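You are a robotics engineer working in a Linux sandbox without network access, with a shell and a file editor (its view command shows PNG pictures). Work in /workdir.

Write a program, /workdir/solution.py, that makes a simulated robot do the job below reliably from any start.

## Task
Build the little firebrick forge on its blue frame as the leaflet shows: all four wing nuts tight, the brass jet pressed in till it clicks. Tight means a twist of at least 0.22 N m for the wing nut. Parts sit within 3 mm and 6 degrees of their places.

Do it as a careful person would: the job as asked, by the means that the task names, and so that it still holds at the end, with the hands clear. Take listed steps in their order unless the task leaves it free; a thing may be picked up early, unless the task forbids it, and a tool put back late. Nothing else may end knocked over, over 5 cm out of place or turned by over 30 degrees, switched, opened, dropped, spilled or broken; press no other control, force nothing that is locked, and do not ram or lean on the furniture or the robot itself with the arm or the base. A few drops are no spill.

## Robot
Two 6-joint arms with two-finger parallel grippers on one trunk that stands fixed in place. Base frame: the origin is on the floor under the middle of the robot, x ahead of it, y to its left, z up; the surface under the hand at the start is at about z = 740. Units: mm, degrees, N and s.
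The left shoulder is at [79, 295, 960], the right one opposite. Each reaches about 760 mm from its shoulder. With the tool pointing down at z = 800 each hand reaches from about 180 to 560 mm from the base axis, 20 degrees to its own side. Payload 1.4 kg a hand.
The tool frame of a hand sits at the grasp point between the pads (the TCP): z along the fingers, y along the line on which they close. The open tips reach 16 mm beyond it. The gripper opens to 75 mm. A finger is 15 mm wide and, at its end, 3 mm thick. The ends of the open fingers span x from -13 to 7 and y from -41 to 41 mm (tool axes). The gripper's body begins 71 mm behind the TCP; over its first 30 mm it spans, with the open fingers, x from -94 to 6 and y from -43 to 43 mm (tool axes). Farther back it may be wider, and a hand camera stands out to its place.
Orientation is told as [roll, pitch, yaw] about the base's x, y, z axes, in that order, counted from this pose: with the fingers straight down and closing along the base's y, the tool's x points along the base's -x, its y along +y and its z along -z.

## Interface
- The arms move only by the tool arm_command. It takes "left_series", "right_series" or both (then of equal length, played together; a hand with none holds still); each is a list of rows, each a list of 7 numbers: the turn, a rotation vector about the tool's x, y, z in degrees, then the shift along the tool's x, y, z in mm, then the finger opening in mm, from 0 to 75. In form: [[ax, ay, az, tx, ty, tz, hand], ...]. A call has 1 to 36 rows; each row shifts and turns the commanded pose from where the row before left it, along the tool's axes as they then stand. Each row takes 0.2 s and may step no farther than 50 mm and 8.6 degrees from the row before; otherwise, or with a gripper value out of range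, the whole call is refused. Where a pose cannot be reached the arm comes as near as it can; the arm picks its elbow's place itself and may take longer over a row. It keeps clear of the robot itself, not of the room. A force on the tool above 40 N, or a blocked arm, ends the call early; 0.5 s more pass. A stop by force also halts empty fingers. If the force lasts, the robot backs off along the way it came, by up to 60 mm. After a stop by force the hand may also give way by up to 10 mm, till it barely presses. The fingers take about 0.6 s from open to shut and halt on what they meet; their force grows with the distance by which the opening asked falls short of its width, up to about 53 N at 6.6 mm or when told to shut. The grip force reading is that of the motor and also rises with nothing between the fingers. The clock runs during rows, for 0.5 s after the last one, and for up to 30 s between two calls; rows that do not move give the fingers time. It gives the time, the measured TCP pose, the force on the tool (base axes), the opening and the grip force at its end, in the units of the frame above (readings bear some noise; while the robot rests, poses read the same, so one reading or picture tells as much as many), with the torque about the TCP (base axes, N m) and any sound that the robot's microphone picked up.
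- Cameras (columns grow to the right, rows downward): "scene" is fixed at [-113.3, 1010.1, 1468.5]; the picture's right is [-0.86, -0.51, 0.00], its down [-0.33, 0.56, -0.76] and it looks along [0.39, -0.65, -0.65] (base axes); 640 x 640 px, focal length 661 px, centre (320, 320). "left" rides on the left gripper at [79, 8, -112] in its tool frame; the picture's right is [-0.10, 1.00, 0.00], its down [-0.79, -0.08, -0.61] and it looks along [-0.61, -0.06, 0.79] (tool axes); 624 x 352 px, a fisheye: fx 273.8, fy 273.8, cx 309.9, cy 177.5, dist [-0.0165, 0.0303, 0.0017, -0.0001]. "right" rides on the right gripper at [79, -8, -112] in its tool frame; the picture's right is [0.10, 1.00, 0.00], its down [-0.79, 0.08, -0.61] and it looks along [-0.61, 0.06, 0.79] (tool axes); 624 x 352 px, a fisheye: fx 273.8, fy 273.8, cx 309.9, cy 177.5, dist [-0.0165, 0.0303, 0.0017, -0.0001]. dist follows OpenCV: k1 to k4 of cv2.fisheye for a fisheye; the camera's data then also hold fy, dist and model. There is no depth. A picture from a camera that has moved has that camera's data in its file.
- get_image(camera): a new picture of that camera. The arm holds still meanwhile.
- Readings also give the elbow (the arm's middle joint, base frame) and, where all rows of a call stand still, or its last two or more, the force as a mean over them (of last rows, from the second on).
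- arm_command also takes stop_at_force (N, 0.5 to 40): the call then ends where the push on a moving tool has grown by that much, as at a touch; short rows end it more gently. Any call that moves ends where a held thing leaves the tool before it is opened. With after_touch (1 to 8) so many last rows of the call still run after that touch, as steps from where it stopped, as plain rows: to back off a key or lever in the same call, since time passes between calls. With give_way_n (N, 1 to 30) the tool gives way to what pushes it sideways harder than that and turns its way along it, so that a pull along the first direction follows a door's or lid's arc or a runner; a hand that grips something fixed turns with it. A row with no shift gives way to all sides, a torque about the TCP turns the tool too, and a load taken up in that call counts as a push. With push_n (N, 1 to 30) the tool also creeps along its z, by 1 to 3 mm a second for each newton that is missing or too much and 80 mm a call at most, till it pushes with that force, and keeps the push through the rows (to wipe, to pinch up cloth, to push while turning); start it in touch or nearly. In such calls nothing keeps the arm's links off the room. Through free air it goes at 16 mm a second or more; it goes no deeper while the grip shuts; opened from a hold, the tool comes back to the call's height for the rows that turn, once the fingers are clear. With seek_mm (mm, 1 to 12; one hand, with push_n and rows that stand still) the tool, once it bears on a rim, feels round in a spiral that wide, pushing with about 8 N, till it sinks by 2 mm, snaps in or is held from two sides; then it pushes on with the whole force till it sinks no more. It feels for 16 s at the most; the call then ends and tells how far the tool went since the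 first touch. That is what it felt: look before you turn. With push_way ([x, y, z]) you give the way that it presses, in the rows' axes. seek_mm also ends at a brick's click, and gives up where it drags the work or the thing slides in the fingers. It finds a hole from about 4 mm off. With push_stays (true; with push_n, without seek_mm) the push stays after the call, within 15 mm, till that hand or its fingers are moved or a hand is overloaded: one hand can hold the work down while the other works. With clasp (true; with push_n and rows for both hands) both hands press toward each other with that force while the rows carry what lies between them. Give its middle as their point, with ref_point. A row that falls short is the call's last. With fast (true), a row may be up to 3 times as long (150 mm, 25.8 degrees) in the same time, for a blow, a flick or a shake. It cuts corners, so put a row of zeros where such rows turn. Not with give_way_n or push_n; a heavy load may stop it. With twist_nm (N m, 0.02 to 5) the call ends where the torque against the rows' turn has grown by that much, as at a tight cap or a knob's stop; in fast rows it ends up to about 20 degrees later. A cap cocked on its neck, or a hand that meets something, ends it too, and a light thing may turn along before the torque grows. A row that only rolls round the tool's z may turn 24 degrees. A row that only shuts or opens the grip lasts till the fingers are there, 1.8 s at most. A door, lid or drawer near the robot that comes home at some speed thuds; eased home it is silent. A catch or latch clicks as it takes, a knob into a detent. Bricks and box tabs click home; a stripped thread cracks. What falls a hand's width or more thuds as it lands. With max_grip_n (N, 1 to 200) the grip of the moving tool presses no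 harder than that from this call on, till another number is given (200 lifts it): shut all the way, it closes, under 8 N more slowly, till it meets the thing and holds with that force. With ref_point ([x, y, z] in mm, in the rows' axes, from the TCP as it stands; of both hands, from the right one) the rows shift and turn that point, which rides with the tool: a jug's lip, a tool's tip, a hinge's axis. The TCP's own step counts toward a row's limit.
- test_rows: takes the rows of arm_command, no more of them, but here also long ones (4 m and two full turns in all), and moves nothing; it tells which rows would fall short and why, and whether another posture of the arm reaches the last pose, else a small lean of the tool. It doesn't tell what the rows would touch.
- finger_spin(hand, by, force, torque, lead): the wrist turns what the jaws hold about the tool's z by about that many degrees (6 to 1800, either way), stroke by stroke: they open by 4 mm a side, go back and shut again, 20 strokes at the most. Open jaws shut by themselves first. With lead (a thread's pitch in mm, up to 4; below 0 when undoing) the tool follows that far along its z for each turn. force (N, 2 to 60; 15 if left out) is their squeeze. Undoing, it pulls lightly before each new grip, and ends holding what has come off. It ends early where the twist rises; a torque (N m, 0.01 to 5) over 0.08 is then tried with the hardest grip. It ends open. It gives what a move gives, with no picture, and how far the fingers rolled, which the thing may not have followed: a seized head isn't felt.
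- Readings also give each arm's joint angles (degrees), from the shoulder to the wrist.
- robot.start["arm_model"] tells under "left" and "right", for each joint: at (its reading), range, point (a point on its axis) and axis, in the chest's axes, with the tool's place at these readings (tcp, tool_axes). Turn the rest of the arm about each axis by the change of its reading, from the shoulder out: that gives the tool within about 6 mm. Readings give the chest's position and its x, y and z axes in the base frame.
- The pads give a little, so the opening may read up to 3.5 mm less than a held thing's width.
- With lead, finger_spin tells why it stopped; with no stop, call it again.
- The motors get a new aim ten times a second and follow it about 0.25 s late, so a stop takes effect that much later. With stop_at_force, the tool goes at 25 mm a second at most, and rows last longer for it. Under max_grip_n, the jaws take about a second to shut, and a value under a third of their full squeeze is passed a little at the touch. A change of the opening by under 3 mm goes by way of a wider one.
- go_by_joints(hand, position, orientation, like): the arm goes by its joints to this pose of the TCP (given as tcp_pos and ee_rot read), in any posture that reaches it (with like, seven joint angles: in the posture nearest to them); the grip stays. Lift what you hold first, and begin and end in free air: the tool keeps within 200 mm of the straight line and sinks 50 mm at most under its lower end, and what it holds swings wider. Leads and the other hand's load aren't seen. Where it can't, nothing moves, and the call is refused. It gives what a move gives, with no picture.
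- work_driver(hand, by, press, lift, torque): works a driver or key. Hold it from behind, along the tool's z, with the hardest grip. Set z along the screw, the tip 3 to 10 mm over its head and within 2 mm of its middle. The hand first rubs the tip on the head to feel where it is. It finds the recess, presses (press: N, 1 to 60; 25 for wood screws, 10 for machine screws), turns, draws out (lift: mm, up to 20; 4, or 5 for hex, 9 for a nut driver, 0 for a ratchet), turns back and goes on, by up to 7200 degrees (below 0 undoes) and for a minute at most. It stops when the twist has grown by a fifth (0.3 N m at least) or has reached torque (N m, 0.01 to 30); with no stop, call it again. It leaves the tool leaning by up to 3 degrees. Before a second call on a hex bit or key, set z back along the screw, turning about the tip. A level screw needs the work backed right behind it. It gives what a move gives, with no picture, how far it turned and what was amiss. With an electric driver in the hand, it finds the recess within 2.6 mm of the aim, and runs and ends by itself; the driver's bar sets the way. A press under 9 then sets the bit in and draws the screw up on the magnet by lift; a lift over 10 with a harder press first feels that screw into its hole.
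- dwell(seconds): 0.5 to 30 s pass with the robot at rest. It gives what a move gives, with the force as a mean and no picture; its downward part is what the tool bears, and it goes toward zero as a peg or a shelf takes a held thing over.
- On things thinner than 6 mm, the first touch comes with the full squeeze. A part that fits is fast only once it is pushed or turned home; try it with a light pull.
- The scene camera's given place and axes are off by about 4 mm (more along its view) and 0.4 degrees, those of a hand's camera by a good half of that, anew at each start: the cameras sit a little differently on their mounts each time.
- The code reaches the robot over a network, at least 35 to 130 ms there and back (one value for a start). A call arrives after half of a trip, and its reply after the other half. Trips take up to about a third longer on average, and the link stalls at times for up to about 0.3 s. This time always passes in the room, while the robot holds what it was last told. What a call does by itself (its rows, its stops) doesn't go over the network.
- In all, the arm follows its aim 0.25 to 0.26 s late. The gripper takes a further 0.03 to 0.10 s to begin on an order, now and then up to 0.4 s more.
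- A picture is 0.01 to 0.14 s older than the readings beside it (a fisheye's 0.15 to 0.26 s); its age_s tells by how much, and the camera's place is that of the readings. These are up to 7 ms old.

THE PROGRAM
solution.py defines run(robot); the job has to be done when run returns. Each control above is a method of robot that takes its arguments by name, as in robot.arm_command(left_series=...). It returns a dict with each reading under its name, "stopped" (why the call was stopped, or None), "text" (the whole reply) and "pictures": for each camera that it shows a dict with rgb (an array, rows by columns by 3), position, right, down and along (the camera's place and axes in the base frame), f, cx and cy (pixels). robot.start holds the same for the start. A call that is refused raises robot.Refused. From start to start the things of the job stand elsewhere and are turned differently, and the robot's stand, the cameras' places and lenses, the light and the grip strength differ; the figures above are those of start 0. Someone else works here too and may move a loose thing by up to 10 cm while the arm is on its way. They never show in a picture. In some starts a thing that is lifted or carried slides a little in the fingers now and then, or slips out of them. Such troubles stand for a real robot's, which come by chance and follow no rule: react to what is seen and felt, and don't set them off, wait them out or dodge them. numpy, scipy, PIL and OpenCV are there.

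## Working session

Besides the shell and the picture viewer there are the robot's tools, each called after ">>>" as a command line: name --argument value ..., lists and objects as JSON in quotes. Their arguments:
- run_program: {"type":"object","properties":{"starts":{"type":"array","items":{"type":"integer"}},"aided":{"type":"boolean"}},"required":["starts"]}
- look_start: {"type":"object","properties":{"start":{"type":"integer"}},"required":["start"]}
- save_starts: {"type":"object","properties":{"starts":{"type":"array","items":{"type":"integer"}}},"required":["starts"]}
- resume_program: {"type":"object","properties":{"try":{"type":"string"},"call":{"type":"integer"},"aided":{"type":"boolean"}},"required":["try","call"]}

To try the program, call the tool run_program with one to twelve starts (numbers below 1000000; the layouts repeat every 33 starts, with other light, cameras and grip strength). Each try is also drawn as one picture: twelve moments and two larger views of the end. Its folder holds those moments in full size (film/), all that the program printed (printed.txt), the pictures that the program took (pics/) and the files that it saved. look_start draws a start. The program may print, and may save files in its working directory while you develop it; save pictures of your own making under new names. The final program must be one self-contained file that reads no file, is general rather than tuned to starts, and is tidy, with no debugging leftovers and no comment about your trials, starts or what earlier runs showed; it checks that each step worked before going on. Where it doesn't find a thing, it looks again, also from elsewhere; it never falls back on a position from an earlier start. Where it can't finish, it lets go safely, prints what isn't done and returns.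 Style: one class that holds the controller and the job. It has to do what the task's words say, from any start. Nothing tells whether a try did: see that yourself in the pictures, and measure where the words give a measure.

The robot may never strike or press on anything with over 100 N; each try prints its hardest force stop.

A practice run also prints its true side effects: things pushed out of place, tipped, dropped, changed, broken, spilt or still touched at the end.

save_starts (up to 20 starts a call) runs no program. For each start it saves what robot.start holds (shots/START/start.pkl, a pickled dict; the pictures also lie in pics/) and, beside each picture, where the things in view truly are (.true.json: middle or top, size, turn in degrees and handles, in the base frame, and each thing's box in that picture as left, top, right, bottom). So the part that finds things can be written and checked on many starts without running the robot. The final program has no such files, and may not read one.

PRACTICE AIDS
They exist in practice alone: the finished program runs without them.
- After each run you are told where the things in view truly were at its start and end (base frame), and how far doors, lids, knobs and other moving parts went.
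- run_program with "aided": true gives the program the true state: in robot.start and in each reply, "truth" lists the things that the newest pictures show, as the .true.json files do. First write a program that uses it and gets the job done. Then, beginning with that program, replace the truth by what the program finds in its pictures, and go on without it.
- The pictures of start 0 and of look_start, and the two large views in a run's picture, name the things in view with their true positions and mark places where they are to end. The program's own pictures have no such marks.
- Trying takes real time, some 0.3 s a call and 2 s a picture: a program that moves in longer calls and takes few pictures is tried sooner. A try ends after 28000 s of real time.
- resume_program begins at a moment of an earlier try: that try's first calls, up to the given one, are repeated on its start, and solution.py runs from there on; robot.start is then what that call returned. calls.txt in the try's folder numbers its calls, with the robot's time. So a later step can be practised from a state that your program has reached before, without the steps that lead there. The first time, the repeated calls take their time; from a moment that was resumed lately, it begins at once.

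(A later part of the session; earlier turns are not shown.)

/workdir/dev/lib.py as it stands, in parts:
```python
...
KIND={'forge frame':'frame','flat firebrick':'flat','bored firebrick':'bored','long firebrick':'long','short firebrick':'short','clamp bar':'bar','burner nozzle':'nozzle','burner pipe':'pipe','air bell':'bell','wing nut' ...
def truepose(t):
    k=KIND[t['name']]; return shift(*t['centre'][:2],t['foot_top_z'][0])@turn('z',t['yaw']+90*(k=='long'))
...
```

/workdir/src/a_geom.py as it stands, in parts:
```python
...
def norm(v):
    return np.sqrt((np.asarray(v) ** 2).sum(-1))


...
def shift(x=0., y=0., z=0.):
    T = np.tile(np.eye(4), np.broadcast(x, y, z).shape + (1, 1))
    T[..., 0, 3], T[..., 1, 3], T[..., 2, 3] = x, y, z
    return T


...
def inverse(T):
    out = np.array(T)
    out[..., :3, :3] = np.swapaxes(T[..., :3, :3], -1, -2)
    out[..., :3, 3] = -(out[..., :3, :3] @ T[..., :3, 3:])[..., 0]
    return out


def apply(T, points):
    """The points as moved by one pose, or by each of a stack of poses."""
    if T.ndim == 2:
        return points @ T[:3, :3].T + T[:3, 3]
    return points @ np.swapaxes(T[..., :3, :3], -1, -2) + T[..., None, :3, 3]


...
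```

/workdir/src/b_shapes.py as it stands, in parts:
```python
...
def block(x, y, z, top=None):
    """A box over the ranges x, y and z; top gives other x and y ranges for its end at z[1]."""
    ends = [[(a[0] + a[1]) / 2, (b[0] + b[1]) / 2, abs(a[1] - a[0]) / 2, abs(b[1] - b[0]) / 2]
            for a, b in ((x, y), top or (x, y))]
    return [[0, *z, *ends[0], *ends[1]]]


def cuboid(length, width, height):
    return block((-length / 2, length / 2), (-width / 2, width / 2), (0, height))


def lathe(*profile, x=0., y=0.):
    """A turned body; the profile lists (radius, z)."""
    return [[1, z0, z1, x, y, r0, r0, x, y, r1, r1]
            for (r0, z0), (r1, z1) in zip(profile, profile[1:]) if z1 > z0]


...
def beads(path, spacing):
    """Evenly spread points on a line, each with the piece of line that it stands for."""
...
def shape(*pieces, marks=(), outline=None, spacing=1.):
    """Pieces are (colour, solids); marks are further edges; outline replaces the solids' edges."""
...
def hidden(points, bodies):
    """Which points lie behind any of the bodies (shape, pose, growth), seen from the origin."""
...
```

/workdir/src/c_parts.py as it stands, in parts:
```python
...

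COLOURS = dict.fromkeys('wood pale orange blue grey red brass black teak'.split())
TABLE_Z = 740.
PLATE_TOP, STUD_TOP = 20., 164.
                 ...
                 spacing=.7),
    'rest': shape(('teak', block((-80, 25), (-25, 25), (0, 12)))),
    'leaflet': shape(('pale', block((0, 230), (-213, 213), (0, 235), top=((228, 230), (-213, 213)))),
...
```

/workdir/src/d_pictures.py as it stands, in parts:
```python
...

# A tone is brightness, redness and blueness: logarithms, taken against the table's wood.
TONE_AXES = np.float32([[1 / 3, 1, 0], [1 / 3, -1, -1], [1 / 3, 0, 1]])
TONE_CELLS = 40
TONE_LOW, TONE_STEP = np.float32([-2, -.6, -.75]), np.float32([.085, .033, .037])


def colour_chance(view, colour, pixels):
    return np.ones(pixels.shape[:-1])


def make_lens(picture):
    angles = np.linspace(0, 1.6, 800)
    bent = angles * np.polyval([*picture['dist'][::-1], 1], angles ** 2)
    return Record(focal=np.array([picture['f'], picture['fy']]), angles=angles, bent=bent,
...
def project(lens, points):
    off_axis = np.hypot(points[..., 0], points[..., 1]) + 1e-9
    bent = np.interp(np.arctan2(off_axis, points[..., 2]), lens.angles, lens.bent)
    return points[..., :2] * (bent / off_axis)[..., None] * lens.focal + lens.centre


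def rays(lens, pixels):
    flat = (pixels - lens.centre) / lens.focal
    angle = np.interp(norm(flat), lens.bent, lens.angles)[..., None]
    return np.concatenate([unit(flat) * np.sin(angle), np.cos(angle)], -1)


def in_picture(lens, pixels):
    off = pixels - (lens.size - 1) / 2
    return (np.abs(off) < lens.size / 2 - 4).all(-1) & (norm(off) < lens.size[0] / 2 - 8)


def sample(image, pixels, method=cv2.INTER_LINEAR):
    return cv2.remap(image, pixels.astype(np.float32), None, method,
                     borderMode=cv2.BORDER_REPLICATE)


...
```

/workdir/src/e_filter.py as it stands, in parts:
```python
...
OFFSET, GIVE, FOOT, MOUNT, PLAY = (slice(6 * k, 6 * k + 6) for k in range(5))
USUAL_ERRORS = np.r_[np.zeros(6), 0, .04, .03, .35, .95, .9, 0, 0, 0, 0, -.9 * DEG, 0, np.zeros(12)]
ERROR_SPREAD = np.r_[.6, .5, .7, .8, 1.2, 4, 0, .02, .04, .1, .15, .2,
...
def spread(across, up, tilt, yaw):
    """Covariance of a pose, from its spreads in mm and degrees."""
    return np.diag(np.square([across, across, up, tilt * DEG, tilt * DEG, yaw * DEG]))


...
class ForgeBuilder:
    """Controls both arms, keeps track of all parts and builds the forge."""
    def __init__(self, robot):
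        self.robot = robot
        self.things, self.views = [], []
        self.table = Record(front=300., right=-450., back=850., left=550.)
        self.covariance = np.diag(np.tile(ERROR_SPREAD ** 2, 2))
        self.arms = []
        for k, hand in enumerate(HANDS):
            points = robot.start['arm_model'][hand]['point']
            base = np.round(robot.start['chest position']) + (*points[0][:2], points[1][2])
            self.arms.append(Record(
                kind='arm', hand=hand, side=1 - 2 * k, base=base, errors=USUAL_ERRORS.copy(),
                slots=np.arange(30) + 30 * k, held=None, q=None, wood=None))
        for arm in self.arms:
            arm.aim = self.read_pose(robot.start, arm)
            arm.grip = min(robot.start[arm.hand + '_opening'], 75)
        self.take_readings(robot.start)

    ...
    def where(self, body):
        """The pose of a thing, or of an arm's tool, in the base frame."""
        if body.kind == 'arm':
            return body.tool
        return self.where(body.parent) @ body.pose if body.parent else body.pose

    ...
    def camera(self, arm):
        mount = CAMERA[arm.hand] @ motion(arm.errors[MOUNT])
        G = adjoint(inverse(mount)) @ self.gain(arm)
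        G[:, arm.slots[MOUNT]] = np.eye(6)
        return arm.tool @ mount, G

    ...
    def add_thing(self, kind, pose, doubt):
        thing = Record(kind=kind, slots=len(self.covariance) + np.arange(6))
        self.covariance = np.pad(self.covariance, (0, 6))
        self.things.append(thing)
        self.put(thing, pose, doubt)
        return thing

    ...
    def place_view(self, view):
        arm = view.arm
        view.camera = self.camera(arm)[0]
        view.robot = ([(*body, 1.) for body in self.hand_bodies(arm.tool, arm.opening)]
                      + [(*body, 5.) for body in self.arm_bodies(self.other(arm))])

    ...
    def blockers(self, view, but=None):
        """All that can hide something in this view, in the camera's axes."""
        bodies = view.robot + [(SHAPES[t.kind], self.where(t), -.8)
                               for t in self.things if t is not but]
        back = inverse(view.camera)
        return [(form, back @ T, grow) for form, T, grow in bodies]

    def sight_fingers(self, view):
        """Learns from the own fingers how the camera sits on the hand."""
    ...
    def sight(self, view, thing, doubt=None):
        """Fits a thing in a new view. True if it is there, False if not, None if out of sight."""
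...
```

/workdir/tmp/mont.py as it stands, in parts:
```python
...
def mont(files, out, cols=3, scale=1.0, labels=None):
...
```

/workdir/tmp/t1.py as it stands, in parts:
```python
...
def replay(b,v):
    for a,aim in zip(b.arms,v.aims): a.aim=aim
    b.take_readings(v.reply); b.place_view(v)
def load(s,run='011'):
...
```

```bash
cd /workdir; cat dev/lib.py dev/pfit.py dev/survey_rec.py tmp/t1.py tmp/t3.py; cat tmp/mont.py; ls runs/011_start0 runs/005_start25 | head -40
```

```text
import pickle,sys,glob,os,time
os.environ['OPENBLAS_NUM_THREADS']='1'
sys.path.insert(0,'/workdir/tmp')
from mont import mont
for f in sorted(glob.glob('/workdir/src/*.py')): exec(compile(open(f).read(),f,'exec'))
np.set_printoptions(precision=2,suppress=True,linewidth=220)
KIND={'forge frame':'frame','flat firebrick':'flat','bored firebrick':'bored','long firebrick':'long','short firebrick':'short','clamp bar':'bar','burner nozzle':'nozzle','burner pipe':'pipe','air bell':'bell','wing nut':'nut','burner rest':'rest'}
def truepose(t):
    k=KIND[t['name']]; return shift(*t['centre'][:2],t['foot_top_z'][0])@turn('z',t['yaw']+90*(k=='long'))
def overlay(b,view,scale=2,things=None,crop=None):
    im=cv2.resize(view.rgb[:,:,::-1],None,fx=scale,fy=scale,interpolation=cv2.INTER_CUBIC)
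    back=inverse(view.camera)
    L=[(SHAPES[t.kind],back@b.where(t),b.blockers(view,t)) for t in (things or b.things)]+[(f,back@T,[]) for f,T,g in view.robot[1:3]]
    for form,M,o in L:
        try: e=visible_edges(view.lens,form,M,o)
        except Exception as ex: continue
        for p,c in zip(((e.pixels+.5)*scale-.5).round().astype(int),e.crowded): im[p[1]:p[1]+1+scale//5,p[0]:p[0]+1+scale//5]=(255,255,0) if c else (0,255,0)
    if crop is not None:
        u=project(view.lens,apply(back,np.array(crop[0],float))); r=int(crop[1]*scale)
        im=cv2.getRectSubPix(im,(2*r,2*r),tuple(float(x) for x in np.round(u*scale)+.5))
    return im[::-1,::-1].copy()
from lib import *
from scipy.spatial import cKDTree
def pfit(make,par,groups,iters=6,sd=3.,show=True,steps=None):
    """groups: list of (prior cov, [(view,M,others)...]) sharing one pose nuisance"""
    names=list(par); x=np.array([par[k] for k in names],float); x0=x.copy(); n=len(x); steps=steps or [np.zeros(6) for g in groups]
    for it in range(iters):
        form=make(*x); forms=[make(*(x+.02*e)) for e in np.eye(n)]; H=np.eye(n)/sd**2; g=(x0-x)/sd**2; keep=[]; rs=[]
        width=max(2.*.7**it,.6)
        for gi,(prior,obs) in enumerate(groups):
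            A=np.zeros((n+6,n+6)); bb=np.zeros(n+6); A[n:,n:]=np.linalg.inv(prior); bb[n:]=-A[n:,n:]@steps[gi]
            for v,M0,others in obs:
                M=motion(steps[gi])@M0
                try: e=visible_edges(v.lens,form,M,others)
                except Exception: continue
                if len(e.pixels)<10: continue
                off,w=edge_candidates(v,e,5); ch=w*np.exp(-.5*(off/width)**2); tot=ch.sum(1); r=(ch*off).sum(1)/(tot+1e-9); wt=tot/(tot+.08)*np.where(e.crowded,.1,1)/(1+len(r)/100)/.3**2
                eye=inverse(M)[:3,3]; c0=contours(form,eye); k0=cKDTree(c0[:,:3]).query(e.points)[1]; tan=unit(c0[k0,3:6]); J=[]
                for f in forms:
                    c=contours(f,eye)
                    k=k0 if len(c)==len(c0) else cKDTree(np.c_[c[:,:3],20*unit(c[:,3:6])]).query(np.c_[e.points,20*tan])[1]
                    d=c[k,:3]-e.points; t2=unit(c[k,3:6]); d-=t2*(d*t2).sum(1)[:,None]; d[norm(d)>.1]=0; J.append((d*e.gain[:,:3]).sum(1)/.02)
                gc=e.gain[:,:3]@M[:3,:3].T; J=np.c_[np.array(J).T,gc,np.cross(apply(M,e.points),gc)]; A+=(J.T*wt)@J; bb+=J.T@(wt*r); rs.append((np.sum(wt*r*r),wt.sum(),np.mean(tot/(tot+.08))))
            K=np.linalg.inv(A[n:,n:]); H+=A[:n,:n]-A[:n,n:]@K@A[n:,:n]; g+=bb[:n]-A[:n,n:]@K@bb[n:]; keep.append((K,A[n:,:n],bb[n:]))
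        dx=np.linalg.solve(H,g); x+=dx
        for s,(K,B,c) in zip(steps,keep): s+=K@(c-B@dx)
    rs=np.array(rs)
    if show: print('n',len(rs),'rms %.2f met %.2f'%((rs[:,0].sum()/rs[:,1].sum())**.5,rs[:,2].mean()),' '.join(f'{k}={a:.2f}({s:.2f})' for k,a,s in zip(names,x,np.sqrt(np.diag(np.linalg.inv(H))))))
    return make(*x),steps
def crop(v,form,M,others=(),size=300,centre=None,radius=None):
    e=visible_edges(v.lens,form,M,list(others)); c=apply(M,form.centre if centre is None else np.array(centre,float)); u=project(v.lens,c); r=(radius or form.radius)/norm(c)*274*1.1; s=size/2/r
    A=np.array([[-s,0,size/2+s*u[0]],[0,-s,size/2+s*u[1]]]); im=cv2.warpAffine(v.rgb[:,:,::-1],A,(size,size),flags=cv2.INTER_CUBIC)
    for p,cr in zip((e.pixels@A[:,:2].T+A[:,2]).round().astype(int),e.crowded):
        if 0<=p.min() and p.max()<size: im[p[1],p[0]]=(255,255,0) if cr else (0,255,0)
    return im
exec(open('/workdir/src/a_geom.py').read())
import pickle
SURVEY=[(55,250,985,-4,0),(0,205,985,-3,0),(-55,250,985,-4,0),(-40,410,985,5,-20),(-15,440,985,10,50),(-10,330,985,0,90),(10,330,985,0,-90),(10,440,985,10,-50),(40,410,985,5,20)]
def run(robot):
    r=robot.start; base={'left':np.array([60,300,960.]),'right':np.array([60,-300,960.])}
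    def rd(h):
        a=r[h+'_ee_rot']; return shift(*r[h+'_tcp_pos'])@turn('z',a[2])@turn('y',a[1])@turn('x',a[0])@DOWN
    cmd={h:rd(h) for h in HANDS}
    log=[dict(r=r,cmd=dict(cmd),pics=r['pictures'])]
    for s in SURVEY:
        q0={h:backward(base[h],cmd[h])[0] for h in HANDS}; q1={h:backward(base[h],tool_pose(base[h],*s)) for h in HANDS}
        assert q1['left'][1]>0,q1
        for n in range(3,80):
            t=np.r_[np.linspace(0,1,n+1),1]; t=.5*t+.25*(1-np.cos(np.pi*t))
            P={h:forward(base[h],q0[h]+t[:,None]*(q1[h][0]-q0[h])) for h in HANDS}
            S={h:np.array([step_between(a,b) for a,b in zip(P[h],P[h][1:])]) for h in HANDS}
            if all(norm(S[h][:,:3]).max()<45 and norm(S[h][:,3:]).max()<.148 for h in HANDS): break
        rows={h:np.c_[S[h][:,3:]/DEG,S[h][:,:3],np.full(n+1,75)] for h in HANDS}
        for i in range(0,n+1,36): r=robot.arm_command(**{h+'_series':rows[h][i:i+36].tolist() for h in HANDS})
        if r['stopped']: print(r['stopped'])
        cmd={h:P[h][-1] for h in HANDS}
        g={h:robot.get_image(camera=h) for h in HANDS+(('scene',) if s[0]==-55 else ())}
        log.append(dict(r=r,cmd=cmd,pics={h:g[h]['pictures'][h] for h in g},truth=[g[h].get('truth') for h in g]))
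    pickle.dump(log,open('survey.pkl','wb'))
import sys; sys.path.insert(0,'/workdir/dev')
from lib import *
def replay(b,v):
    for a,aim in zip(b.arms,v.aims): a.aim=aim
    b.take_readings(v.reply); b.place_view(v)
def load(s,run='011'):
    L=pickle.load(open(f'/workdir/runs/{run}_start{s}/survey.pkl','rb'))
    b=ForgeBuilder(Record(start=L[0]['r'])); V=[]; bad=False
    for d in L:
        bad|=bool(d['r'].get('stopped'))
        for a in b.arms: a.aim=b.read_pose(d['r'],a) if bad else d['cmd'][a.hand]
        b.take_readings(d['r'])
        if not d['r'].get('stopped'): V+=[b.make_view(a,d['pics'][a.hand]) for a in b.arms if abs(a.lag).max()<1.2]
    tr={(t['name'],*t['centre']):t for d in L[1:] for x in d['truth'] for t in x if t['name'] in KIND}
    return b,V,list(tr.values())
if __name__=='__main__':
  for s in sys.argv[1:]:
    t0=time.time(); b,V,tr=load(s); print('load',time.time()-t0)
    for t in tr:
        if t['name']!='burner rest': b.add_thing(KIND[t['name']],truepose(t),spread(.4,.05,.03,.4))
    for v in V[4:6]+V:
        t0=time.time(); replay(b,v); b.sight_fingers(v); o=[]
        for t in sorted(b.things,key=lambda t:norm(b.where(t)[:3,3]-v.camera[:3,3])/SHAPES[t.kind].radius):
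            r=b.sight(v,t)
            if r is not None: o.append(f"{t.kind[:3]}{'' if r else '!'}{t.fit.met:.2f}/{t.fit.surprise:.0f}")
        print(v.arm.hand[0],'%.2f'%(time.time()-t0),*o)
    for a in b.arms: print(a.errors.reshape(5,6))
    mont([overlay(b,v,1.5) if 0 else overlay(b,v,2) for v in V[4:6]+V[-2:]],'/workdir/tmp/m.png',2,.8)
import sys; sys.path.insert(0,'/workdir/dev')
from lib import *
from t1 import load,replay
S={}
for s in (0,1,2,3,4,6,10,11,21,24):
    b,V,tr=load(s)
    for t in tr:
        if t['name']!='burner rest': b.add_thing(KIND[t['name']],truepose(t),spread(.4,.05,.03,.4))
    V.sort(key=lambda v:-sum(norm(b.where(t)[:3,3]-v.camera[:3,3])<550 for t in b.things))
    n=[0,0]
    for k,v in enumerate(V):
        replay(b,v); b.sight_fingers(v); ok=[]
        for t in sorted(b.things,key=lambda t:norm(b.where(t)[:3,3]-v.camera[:3,3])/SHAPES[t.kind].radius):
            r=b.sight(v,t)
            if r: ok.append(t)
            if r is not None: n[r]+=1
        v=b.make_view(v.arm,dict(rgb=v.rgb,f=273.8,fy=273.8,cx=309.9,cy=177.5,dist=[-0.0165,0.0303,0.0017,-0.0001]))
        tone=(np.log(v.rgb+6.)-v.arm.wood)@TONE_AXES; back=inverse(v.camera)
        u=np.mgrid[:624:2,:352:2].reshape(2,-1).T; u=u[in_picture(v.lens,u)]; R=rays(v.lens,u)
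        free=~hidden(R*3000,[(f,back@T,4) for f,T,g in v.robot]); u=u[free]; R=R[free]
        for t in ok:
            m=np.flatnonzero(hidden(R*3000,[(SHAPES[t.kind],back@b.where(t),-1.2)]))
            if not len(m): continue
            m=m[~hidden(R[m]*3000,[(f,T,2) for f,T,g in b.blockers(v,t)])]
            S.setdefault(t.kind,[]).append(tone[u[m,1],u[m,0]])
        X=R*((740-v.camera[2,3])/np.minimum(R@v.camera[2,:3],-.01))[:,None]; W=apply(v.camera,X)
        m=np.flatnonzero((b.table_margin(W)>0)&((W[:,0]<570)|(W[:,1]<-150)))[::7]; m=m[~hidden(X[m],[(f,T,3) for f,T,g in b.blockers(v)])]
        S.setdefault('wood',[]).append(tone[u[m,1],u[m,0]])
    print(s,n,*[np.r_[a.errors[:6],a.errors[9:11],a.errors[12:15],a.errors[15:17]*57.3] for a in b.arms],sep='\n  ')
S={k:np.vstack(v).astype(np.float32) for k,v in S.items()}; pickle.dump(S,open('/workdir/tmp/tones.pkl','wb'))
import sys, cv2, numpy as np
def mont(files, out, cols=3, scale=1.0, labels=None):
    ims=[cv2.imread(f) if isinstance(f,str) else f for f in files]
    if scale!=1: ims=[cv2.resize(i,None,fx=scale,fy=scale,interpolation=cv2.INTER_AREA if scale<1 else cv2.INTER_CUBIC) for i in ims]
    h=max(i.shape[0] for i in ims); w=max(i.shape[1] for i in ims)
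    rows=(len(ims)+cols-1)//cols
    M=np.zeros((rows*h,cols*w,3),np.uint8)
    for k,i in enumerate(ims):
        r,c=divmod(k,cols); M[r*h:r*h+i.shape[0],c*w:c*w+i.shape[1]]=i
        if labels: cv2.putText(M,str(labels[k]),(c*w+4,r*h+16),0,0.55,(0,255,255),2)
    cv2.imwrite(out,M)
if __name__=='__main__':
    mont(sys.argv[4:],sys.argv[1],int(sys.argv[2]),float(sys.argv[3]),labels=[f.split('/')[-1][:-4] if 'shots' not in f else f.split('/')[1] for f in sys.argv[4:]])
runs/005_start25:
calls.txt
film
film.png
pics
printed.txt
snap001.pkl
snap002.pkl
snap003.pkl
snap004.pkl
snap005.pkl
snap006.pkl
snap007.pkl
snap008.pkl
snap009.pkl
snap010.pkl
snap011.pkl
snap012.pkl
snap013.pkl
snap014.pkl
snap015.pkl
snap016.pkl
snap017.pkl
snap018.pkl
snap019.pkl
snap020.pkl
snap021.pkl
snap022.pkl
snap023.pkl
snap024.pkl
snap025.pkl
snap026.pkl
snap027.pkl
snap028.pkl
snap029.pkl
snap030.pkl
snap031.pkl
snap032.pkl
snap033.pkl
snap034.pkl
```

View /workdir/start0/pics/000_scene.png

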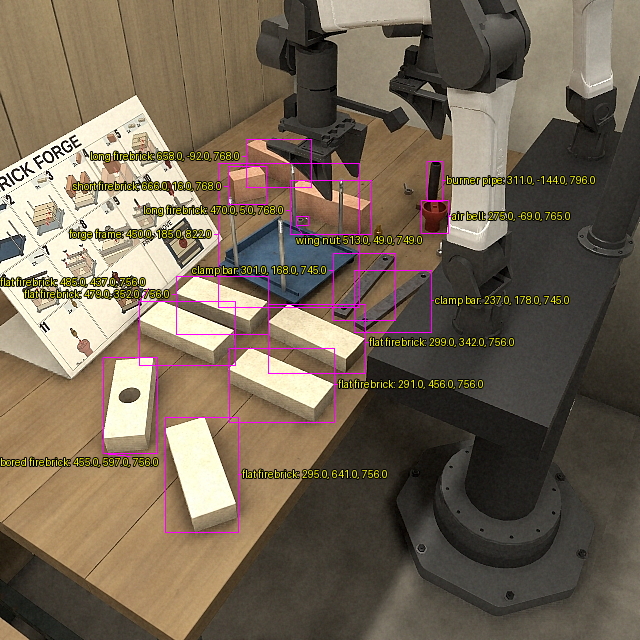

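```bash
cd /workdir; python - <<'E'
import re
p='src/e_filter.py'; s=open(p).read()
a=s.index('USUAL_ERRORS ='); b=s.index('TRAIL =')
s=s[:a]+'''USUAL_ERRORS = np.r_[0, .5, 0, 0, 0, 0, 0, .04, .03, .42, .97, .9,
                     0, 0, 0, .1 * DEG, -.95 * DEG, 0, np.zeros(12)]
ERROR_SPREAD = np.r_[.45, .45, .55, 2.4, 1.3, 3, 0, .02, .04, .1, .15, .2,
                     3, 3, 3, .15 * DEG, .35 * DEG, 0, 1.6, 1.6, 2.5, [.25 * DEG] * 3,
                     .1, .05, .05, .06, .08, .08]
ERROR_CAUSES = np.diag(ERROR_SPREAD)
ERROR_CAUSES[[12, 13], [3, 4]] = ERROR_SPREAD[3:5] * (4.2, -1.5)
'''+s[b:]
s=s.replace("np.diag(np.tile(ERROR_SPREAD ** 2, 2))","np.kron(np.eye(2), ERROR_CAUSES @ ERROR_CAUSES.T)")
open(p,'w').write(s)
E
cd tmp; time python t3.py | cut -c1-150
```

```text
0
  [0, 165]
  [ 0.47  0.46 -0.05 -1.9  -1.96 -1.81  0.53  1.   -7.41  1.24  4.54  0.31 -0.74]
  [  0.17   0.16  -0.15  -3.65  -1.52   1.26   0.39   0.98 -15.51   1.97   1.57   0.27  -0.83]
1
  [0, 147]
  [-0.1   0.35 -0.3   1.64  1.15  1.64  0.48  0.97  6.09 -0.49  2.62  0.14 -0.41]
  [-0.21 -0.13  0.08  1.12  0.56 -2.84  0.44  0.97  5.48 -2.15 -1.72 -0.03 -0.8 ]
2
  [1, 158]
  [ 0.47  0.88  0.58 -1.8  -1.01 -1.31  0.54  1.   -3.62 -0.63  3.24  0.22 -1.6 ]
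  [-0.5   0.73 -0.85  1.11  1.56  0.85  0.53  1.    2.2  -2.22 -1.03  0.02 -0.97]
3
  [0, 170]
  [ 0.34  0.82 -0.14  2.76  0.11  0.03  0.57  1.   11.55 -2.13  0.03  0.27 -1.17]
  [ 0.45  0.93 -0.33  1.36 -2.23  2.11  0.47  0.99  4.98  2.93  1.05  0.07 -1.09]
4
  [0, 160]
  [ -0.01   0.33   0.31  -3.44   0.46  -1.54   0.46   0.97 -12.8   -1.5    7.02   0.01  -0.62]
  [ 0.34  0.38 -0.05 -1.86 -1.61  1.33  0.48  0.97 -7.79  1.91  1.51  0.1  -1.  ]
6
  [0, 184]
  [ 0.12  1.   -0.17  2.86 -0.43  3.58  0.56  0.97 12.03  4.04  1.01  0.07 -1.1 ]
  [ 0.18  0.59 -0.11 -0.31 -0.59  0.42  0.53  0.97 -1.27 -0.14  1.68  0.08 -1.06]
10
  [1, 163]
  [ 0.25  0.74  0.03  4.91 -0.35 -0.61  0.58  0.99 21.47 -0.41 -0.53  0.1  -0.99]
  [  0.24   0.52  -0.2   -2.67  -0.61   0.93   0.38   1.02 -11.75  -0.43   2.92   0.07  -0.93]
11
  [0, 172]
  [ 0.53  0.48  0.64 -1.49 -1.16  1.85  0.47  0.97 -2.8   2.28  6.36  0.23 -0.99]
  [ 0.35  0.46  0.08 -0.31 -1.02  3.04  0.49  0.97 -0.71  2.01  1.17  0.14 -1.12]
21
  [2, 176]
  [-0.21  0.19 -0.14  0.76  0.28 -2.11  0.6   0.99  3.02 -0.64  2.29  0.08 -0.49]
  [ -0.23   0.66  -0.25  -3.01   0.49  -3.17   0.43   0.94 -13.78  -3.49   1.64  -0.16  -1.23]
24
  [4, 165]
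  [  0.52   0.55   0.14  -3.75  -1.09  -1.12   0.46   0.97 -15.29  -1.08   6.09   0.4   -0.86]
  [ -0.1    0.5   -0.39  -2.63   0.7   -2.89   0.45   0.97 -12.77  -3.85   0.17  -0.07  -1.21]
real	0m47.199s
user	0m45.229s
sys	0m1.804s
```

```bash
cd /workdir; sed -i 's/0, .04, .03, .42, .97, .9,/0, .04, .03, .48, .97, .9,/; s/^                     0, 0, 0, .1 \* DEG, -.95/                     0, 0, 2, .1 * DEG, -.95/' src/e_filter.py
cat > tmp/t7.py <<'E'
import sys; sys.path.insert(0,'/workdir/dev')
from lib import *
from t1 import load,replay
def cal(s):
    b,V,tr=load(s)
    for t in tr:
        if t['name']!='burner rest': b.add_thing(KIND[t['name']],truepose(t),spread(.4,.05,.03,.4))
    V.sort(key=lambda v:-sum(norm(b.where(t)[:3,3]-v.camera[:3,3])<550 for t in b.things))
    for k,v in enumerate(V+V[:6]):
        replay(b,v); b.sight_fingers(v)
        for t in sorted(b.things,key=lambda t:norm(b.where(t)[:3,3]-v.camera[:3,3])/SHAPES[t.kind].radius): b.sight(v,t)
        b.place_view(v)
    return b,V,tr
if __name__=='__main__':
  for s in (0,1,2,3,4,6,10,11,21,24):
    b,V,tr=cal(s); b.robot=None
    pickle.dump((b.__dict__,V,tr),open(f'/workdir/tmp/cal{s}.pkl','wb'))
E
cd tmp; python t7.py; cat > t8.py <<'E'
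import sys; sys.path.insert(0,'/workdir/dev')
from lib import *
def loadcal(s):
    d,V,tr=pickle.load(open(f'/workdir/tmp/cal{s}.pkl','rb')); b=ForgeBuilder.__new__(ForgeBuilder); b.__dict__=d; return b,V,tr
def ortho(V,z,box=(150,950,-700,750),step=2):
    g=np.stack([*np.meshgrid(np.arange(box[1],box[0],-step),np.arange(box[3],box[2],-step),indexing='ij')],-1); P=np.dstack([g,np.full(g.shape[:2],740.+z)])
    S=0;W=1e-30
    for v in V:
        X=apply(inverse(v.camera),P); u=project(v.lens,X); w=in_picture(v.lens,u)/norm(X)**6
        w=w*(sample(v.rgb,u).max(-1)>45)
        S=S+w[...,None]*sample(v.rgb,u)/np.exp(v.arm.wood)*(150,120,85); W=W+w
    return (S/W[...,None]).clip(0,255).astype(np.uint8)[:,:,::-1]
if __name__=='__main__':
    ims=[]
    for s in (0,1,4,6):
        b,V,tr=loadcal(s); ims.append(ortho(V,15,(170,800,-600,300),1.25))
    mont(ims,'m.png',2)
E
python t8.py
```

```text
(no output)
```

View /workdir/tmp/m.png

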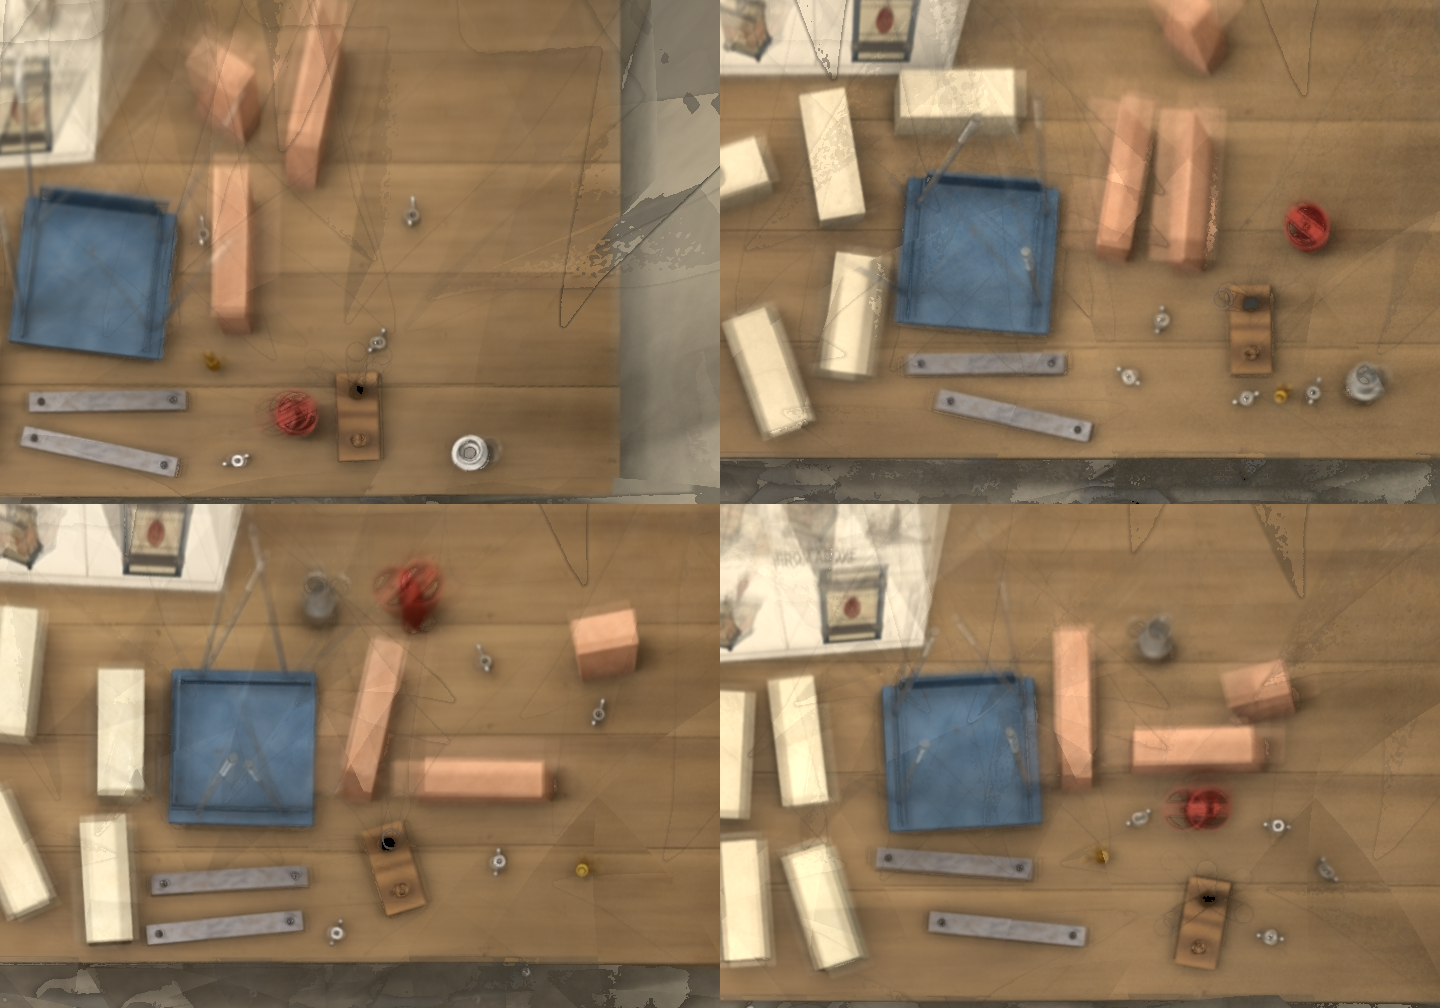

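```bash
cd /workdir/tmp; cat ../dev/ex2.py | head -30; cat ../runs/005_start25/printed.txt | head -50 | cut -c1-200; ls ../runs/005_start25/pics | head -80 | tr '\n' ' '; cat t4.py | head -30
```

```text
from ex import *
from vis0 import *
exec(open('/workdir/tmp/kfit.py').read().split('for s in sys.argv')[0])
X25={'left':np.r_[0.44,-0.05,-0.22,-0.43,1.16,-5.18,-1.81,-2.87,-1.62,-0.03,-0.57,0.04,0.04,0.25,1.05],'right':np.r_[0.06,0.38,0.47,0.64,0.59,-0.81,4.1,1.17,0.08,0.06,-1.17,0.05,-0.04,0.54,0.81]}
class Ex2(Ex):
    def true(s,h,T):
        d={'h':h,'r':{h+'_tcp_pos':T[:3,3],h+'_ee_rot':rpy(T[:3,:3]),h+'_joint angles':s.r[h+'_joint angles']},'C0':T,'cmd':(T[:3,3],T[:3,:3])}
        return nudge(T,feats(s.arm[h],d,['off','base','grav'])[0]@X25[h])
    def aim(s,h,p,R):
        G=pose(R,p); T=G
        for i in range(3): T=T@inv(s.true(h,T))@G
        return T[:3,3],T[:3,:3]
    def go(s,h,p,R,tag=None,**kw):
        ok=s.line(h,*s.aim(h,p,R),**kw)
        if tag: s.say(h,tag)
        return ok
    def say(s,h,tag):
        p,R=s.pose(h); T=s.true(h,pose(R,p)); r=s.r
        print(tag,r['time'],T[:3,3].round(1),'lag',(s.cmd[h][0]-p).round(1),'F',r.get(h+'_mean force',r[h+'_ft_force']),r[h+'_torque'],r[h+'_opening'],r[h+'_gripper_force'],{k:v for k,v in r.items() if not k.startswith(('left','right','chest','time','text','truth','pictures','stop')) and v})
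    def grip(s,h,o,n=5,**kw):
        s.open[h]=o; s.play(h,[s.cmd[h]]*n,**kw); s.say(h,'grip')
unreachable right [430. -30. 990.] [36. 56. 18. 96. 93. 15.] 1.8321330993994067
end 1798032947.9147441
000_left.json 000_left.png 000_right.json 000_right.png 000_scene.json 000_scene.png 006_right.json 006_right.png 008_right.json 008_right.png 010_right.json 010_right.png 013_right.json 013_right.png 015_right.json 015_right.png 020_right.json 020_right.png 022_right.json 022_right.png 025_right.json 025_right.png 027_right.json 027_right.png 032_right.json 032_right.png 034_right.json 034_right.png 037_right.json 037_right.png 039_right.json 039_right.png 044_right.json 044_right.png 046_right.json 046_right.png 048_right.json 048_right.png 051_right.json 051_right.png 053_right.json 053_right.png 058_right.json 058_right.png 060_right.json 060_right.png 063_right.json 063_right.png 068_left.json 068_left.png 070_left.json 070_left.png 073_left.json 073_left.png 075_left.json 075_left.png 078_left.json 078_left.png 080_left.json 080_left.png 082_left.json 082_left.png 084_left.json 084_left.png 087_left.json 087_left.png 089_left.json 089_left.png 093_right.json 093_right.png 094_left.json 094_left.png 096_right.json 096_right.png 097_left.json 097_left.png 099_right.json 099_right.png 100_left.json 100_left.png import sys; sys.path.insert(0,'/workdir/dev')
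from lib import *
S=pickle.load(open('/workdir/tmp/tones.pkl','rb')); out=[];lab=[]
rg=[(-2.2,1.4),(-.8,1.2),(-.9,.9)]
for k,v in S.items():
    if k in('bored','short'): continue
    for i,j in ((1,2),(0,2),(0,1)):
        f=lambda v:(lambda H:np.clip(np.log(H/H.max()+1e-9)/7+1,0,1))(np.histogram2d(v[:,j],v[:,i],100,[rg[j],rg[i]])[0])
        im=cv2.resize((np.dstack([f(S['wood'])*.8,f(v),f(v)])*255).astype(np.uint8),(300,300),interpolation=0); im[0]=im[:,0]=255
        im[int(-rg[j][0]/(rg[j][1]-rg[j][0])*300),::3]=im[::3,int(-rg[i][0]/(rg[i][1]-rg[i][0])*300)]=(0,0,255)
        out.append(im); lab.append(k+' '+'Lab'[i]+'Lab'[j])
    print(k,len(v),np.median(v,0),v.std(0))
mont(out,'/workdir/tmp/m.png',6,labels=lab)
```

```bash
cd /workdir/runs/005_start25/pics; python /workdir/tmp/mont.py /workdir/tmp/m.png 4 0.62 $(ls 0[0-6]*_right.png | tail -n +2) 068_left.png 070_left.png 080_left.png
```

```text
(no output)
```

View /workdir/tmp/m.png

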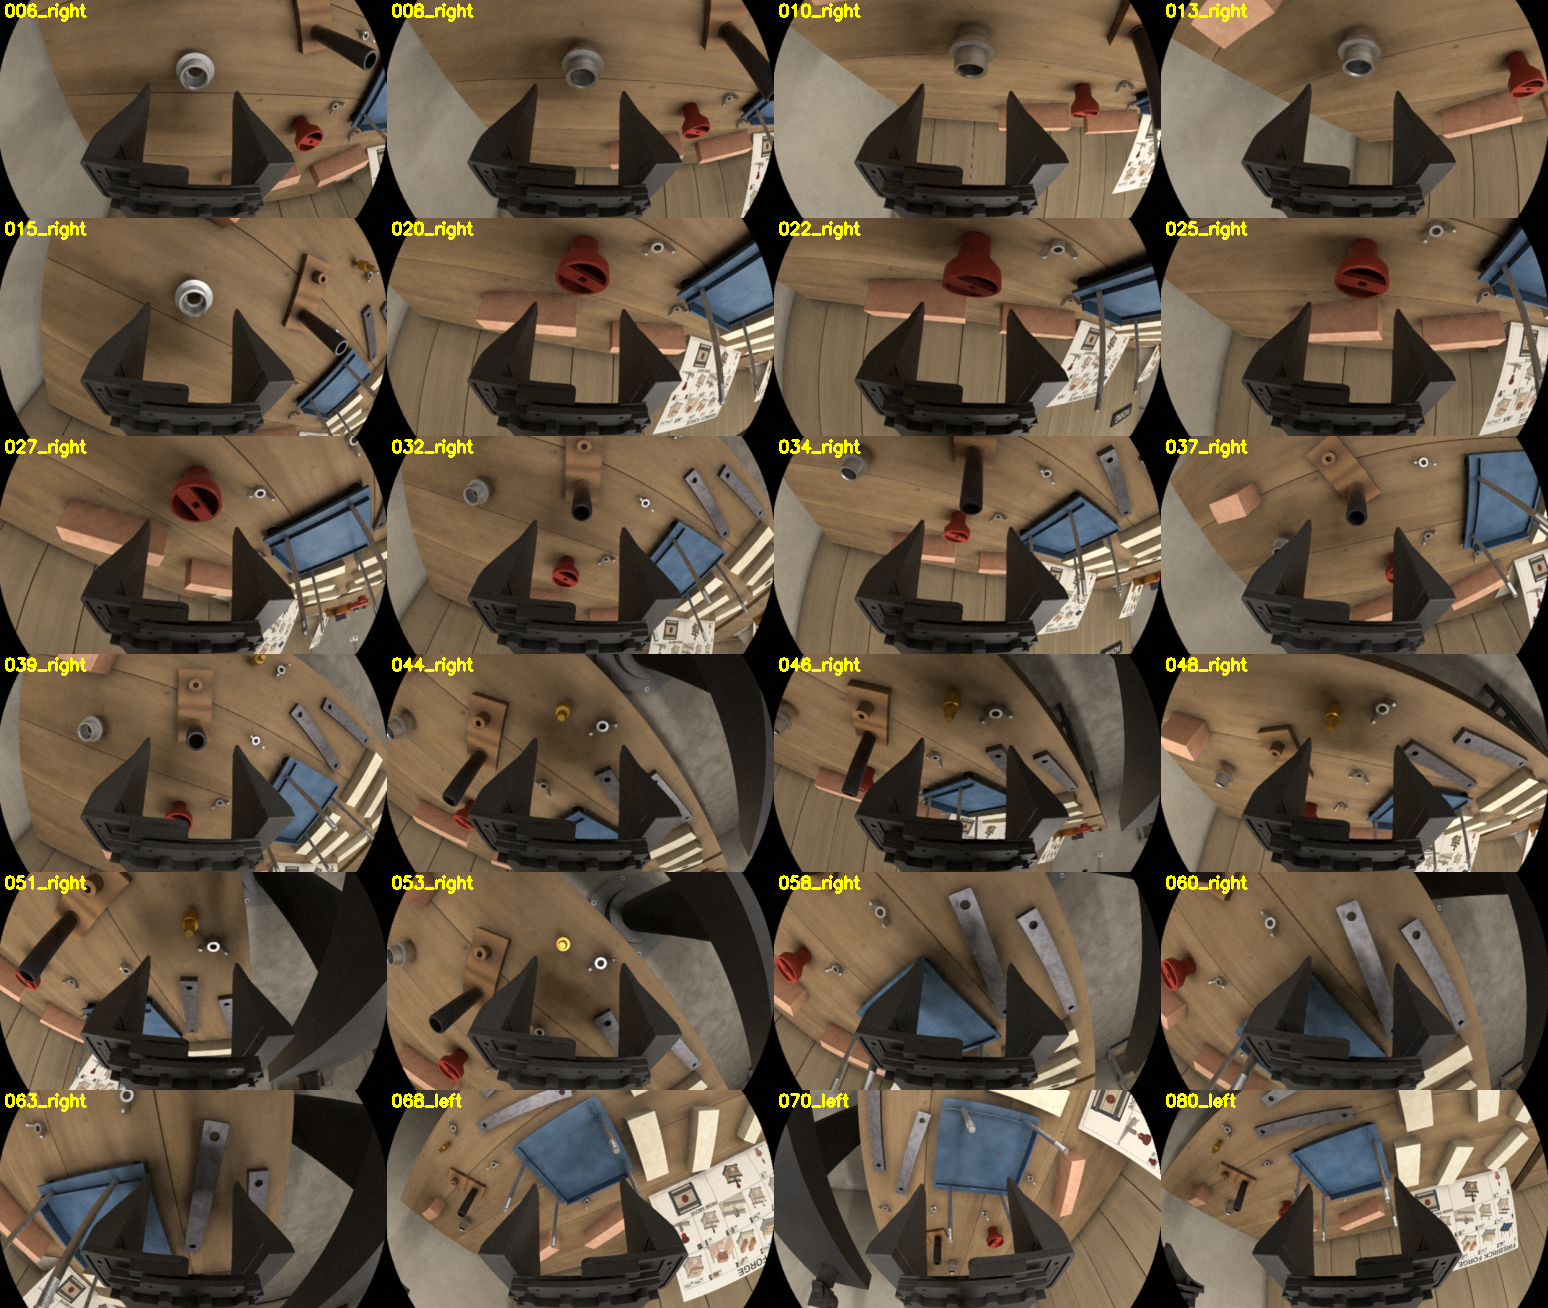

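```bash
cd /workdir/tmp; cat > t9.py <<'E'
from t8 import *
S=pickle.load(open('tones.pkl','rb'))
J={0:(350,35),1:(306,-400),4:(342,-427),6:(360,-177)}
out={'jet':[],'rest':[]}
for s in J:
    b,V,tr=loadcal(s)
    r=[t for t in tr if t['name']=='burner rest']
    L=[('jet',SHAPES['jet'],shift(*J[s],740))]+[('rest',shape(('teak',cuboid(40,40,10))),shift(*t['centre'][:2],740)) for t in r]
    if r: print(r)
    for v in V:
        b.place_view; tone=(np.log(v.rgb+6.)-v.arm.wood)@TONE_AXES; back=inverse(v.camera)
        u=np.mgrid[:624,:352].reshape(2,-1).T; u=u[in_picture(v.lens,u)]; R=rays(v.lens,u)
        for k,f,T in L:
            m=np.flatnonzero(hidden(R*3000,[(f,back@T,-2.2)]))
            if not len(m): continue
            m=m[~hidden(R[m]*3000,[(f,T,3) for f,T,g in b.blockers(v)])]
            out[k].append(tone[u[m,1],u[m,0]])
for k in out:
    if out[k]: S[k]=np.vstack(out[k])
pickle.dump(S,open('tones2.pkl','wb'))
for k,v in S.items():
    print(k,len(v))
    v=v[np.argsort(v[:,0])]
    for a,c in ((.01,.06),(.1,.25),(.4,.6),(.75,.9),(.94,.99)):
        w=v[int(a*len(v)):int(c*len(v))]; m=np.median(w,0); print('   ',m,1.48*np.median(abs(w-m),0)[1:],end='')
    print()
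E
python t9.py
```

```text
frame 160036
    [-0.74 -0.5   0.54] [0.05 0.03]    [-0.22 -0.4   0.47] [0.06 0.04]    [-0.04 -0.43  0.49] [0.03 0.02]    [ 0.07 -0.43  0.48] [0.02 0.02]    [ 0.18 -0.4   0.47] [0.04 0.03]
bar 67737
    [-0.7  -0.05  0.15] [0.05 0.09]    [-0.13 -0.14  0.27] [0.02 0.02]    [ 0.08 -0.15  0.29] [0.02 0.02]    [ 0.32 -0.17  0.31] [0.01 0.02]    [ 0.5  -0.17  0.31] [0.01 0.02]
flat 312639
    [-0.37 -0.05  0.03] [0.02 0.03]    [ 0.09 -0.09  0.09] [0.03 0.05]    [ 0.69 -0.16  0.17] [0.04 0.05]    [ 0.78 -0.15  0.16] [0.02 0.02]    [ 0.84 -0.15  0.16] [0.01 0.02]
long 102513
    [-0.62  0.19 -0.09] [0.04 0.05]    [-0.31  0.15 -0.  ] [0.04 0.05]    [0.31 0.07 0.07] [0.03 0.03]    [0.58 0.05 0.1 ] [0.02 0.02]    [0.65 0.04 0.1 ] [0.02 0.01]
bored 38824
    [-0.3  -0.08  0.07] [0.02 0.03]    [ 0.02 -0.08  0.09] [0.01 0.02]    [ 0.67 -0.14  0.16] [0.03 0.04]    [ 0.77 -0.14  0.16] [0.02 0.02]    [ 0.83 -0.16  0.17] [0.01 0.02]
bell 15496
    [-2.09  1.24  0.09] [0.3  0.24]    [-1.42  0.88 -0.05] [0.21 0.13]    [-0.86  0.71  0.01] [0.16 0.1 ]    [-0.2   0.61  0.14] [0.1  0.04]    [0.   0.49 0.18] [0.1  0.03]
pipe 11518
    [-2.49 -0.09  0.3 ] [0.15 0.14]    [-1.48  0.08  0.  ] [0.09 0.14]    [-1.22  0.02  0.11] [0.08 0.15]    [-0.92  0.01  0.07] [0.11 0.23]    [-0.55 -0.1   0.23] [0.08 0.11]
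nozzle 8394
    [-0.81 -0.04  0.07] [0.1  0.17]    [-0.47 -0.04  0.07] [0.09 0.15]    [-0.05 -0.12  0.2 ] [0.04 0.04]    [ 0.3  -0.17  0.26] [0.02 0.02]    [ 0.71 -0.19  0.28] [0.01 0.01]
wood 159720
    [-0.38  0.01  0.  ] [0.02 0.04]    [-0.15  0.    0.  ] [0.02 0.03]    [ 0.  0. -0.] [0.01 0.02]    [ 0.1  -0.01  0.  ] [0.01 0.02]    [ 0.18 -0.01  0.  ] [0.01 0.02]
short 23329
    [-0.53  0.15 -0.02] [0.04 0.04]    [-0.28  0.14  0.02] [0.03 0.04]    [0.16 0.1  0.06] [0.02 0.02]    [0.52 0.03 0.1 ] [0.03 0.02]    [0.6  0.05 0.1 ] [0.01 0.01]
nut 173
    [-0.76 -0.09  0.1 ] [0.06 0.07]    [-0.26 -0.12  0.18] [0.02 0.02]    [ 0.34 -0.17  0.25] [0.01 0.02]    [ 0.61 -0.17  0.27] [0.02 0.03]    [ 0.83 -0.18  0.29] [0.01 0.01]
jet 1690
    [-1.06  0.23 -1.22] [0.02 0.32]    [-0.82  0.21 -0.93] [0.03 0.19]    [-0.46  0.12 -0.61] [0.03 0.13]    [-0.07  0.06 -0.41] [0.03 0.15]    [ 0.54 -0.06 -0.31] [0.09 0.14]
```

```bash
cd /workdir; python - <<'E'
p='src/c_parts.py'; s=open(p).read()
s=s.replace('''COLOURS = dict.fromkeys('wood pale orange blue grey red brass black teak'.split())
''','''# A tone is brightness, redness and blueness: logarithms, taken against the table's wood.
# A colour is how common it is, how much it scatters, and its tones from shade to full light.
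COLOURS = {
    'wood': (4, 1, [(-1, .02, 0), (0, 0, 0), (.3, -.01, 0)]),
    'pale': (1, 1, [(-.4, -.07, .06), (.1, -.09, .09), (.7, -.14, .15), (1, -.19, .22)]),
    'orange': (1, 1.1, [(-.7, .19, -.07), (-.3, .15, 0), (.3, .07, .07), (.75, .03, .11)]),
    'blue': (1, 2, [(-1.2, -.4, .45), (-.2, -.42, .48), (.3, -.42, .48)]),
    'grey': (1, 1.1, [(-.8, -.06, .13), (-.1, -.13, .24), (.3, -.17, .29), (.9, -.19, .3)]),
    'red': (1, 3, [(-1.8, .68, 0), (0, .56, .15)]),
    'brass': (1, 2.2, [(-1, .22, -.75), (-.45, .12, -.6), (0, .05, -.42), (.7, -.06, -.35)]),
    'black': (1, 1.5, [(-2, 0, .1), (-1.1, .02, .08)]),
}
''')
s=s.replace("""'rest': shape(('teak', block((-80, 25), (-25, 25), (0, 12)))),""","""'rest': shape(('wood', block((-85, 25), (-25, 25), (0, 14)) + lathe((8, 14), (8, 30), x=-60)
                   + lathe((7, 14), (7, 44)))),""")
open(p,'w').write(s)
p='src/d_pictures.py'; s=open(p).read()
s=s.replace("""
# A tone is brightness, redness and blueness: logarithms, taken against the table's wood.
""","")
s=s.replace('''def colour_chance(view, colour, pixels):
    return np.ones(pixels.shape[:-1])
''','''def colour_table():
    """For each colour and each cell of tones, the chance that the tone belongs to the colour."""
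    tones = TONE_LOW + TONE_STEP * np.indices([TONE_CELLS] * 3).reshape(3, -1).T
    chances = []
    for weight, scatter, knots in COLOURS.values():
        best = 0
        for tone in beads(np.array(knots), .1)[:, :3]:
            wide = scatter * (1 + max(-tone[0], 0))
            off = (((tones - tone) / (.16, .025 * wide, .035 * wide)) ** 2).sum(1)
            best = np.maximum(best, weight * (1 + off / 8) ** -5.5 / wide)
        chances.append(best)
    return np.float32(chances / (np.sum(chances, 0) + 1e-4))


CHANCES = colour_table()


def colour_chance(view, colour, pixels):
    return CHANCES[colour, sample(view.tones, pixels, cv2.INTER_NEAREST)]
''')
open(p,'w').write(s)
E
cd tmp; cat > t10.py <<'E'
from t8 import *
pal=np.array([(60,90,120),(255,255,255),(60,150,255),(255,80,0),(255,255,0),(0,0,255),(0,255,255),(255,0,255)],np.float32)
ims=[]
for s,k in ((0,3),(4,9),(21,2),(24,12)):
    b,V,tr=loadcal(s); v=V[k]; ims+=[v.rgb[::-1,::-1,::-1],(CHANCES.T[v.tones]@pal).astype(np.uint8)[::-1,::-1]]
mont(ims,'m.png',2,.9)
E
time python t10.py
```

```text
real	0m0.995s
user	0m0.750s
sys	0m0.187s
```

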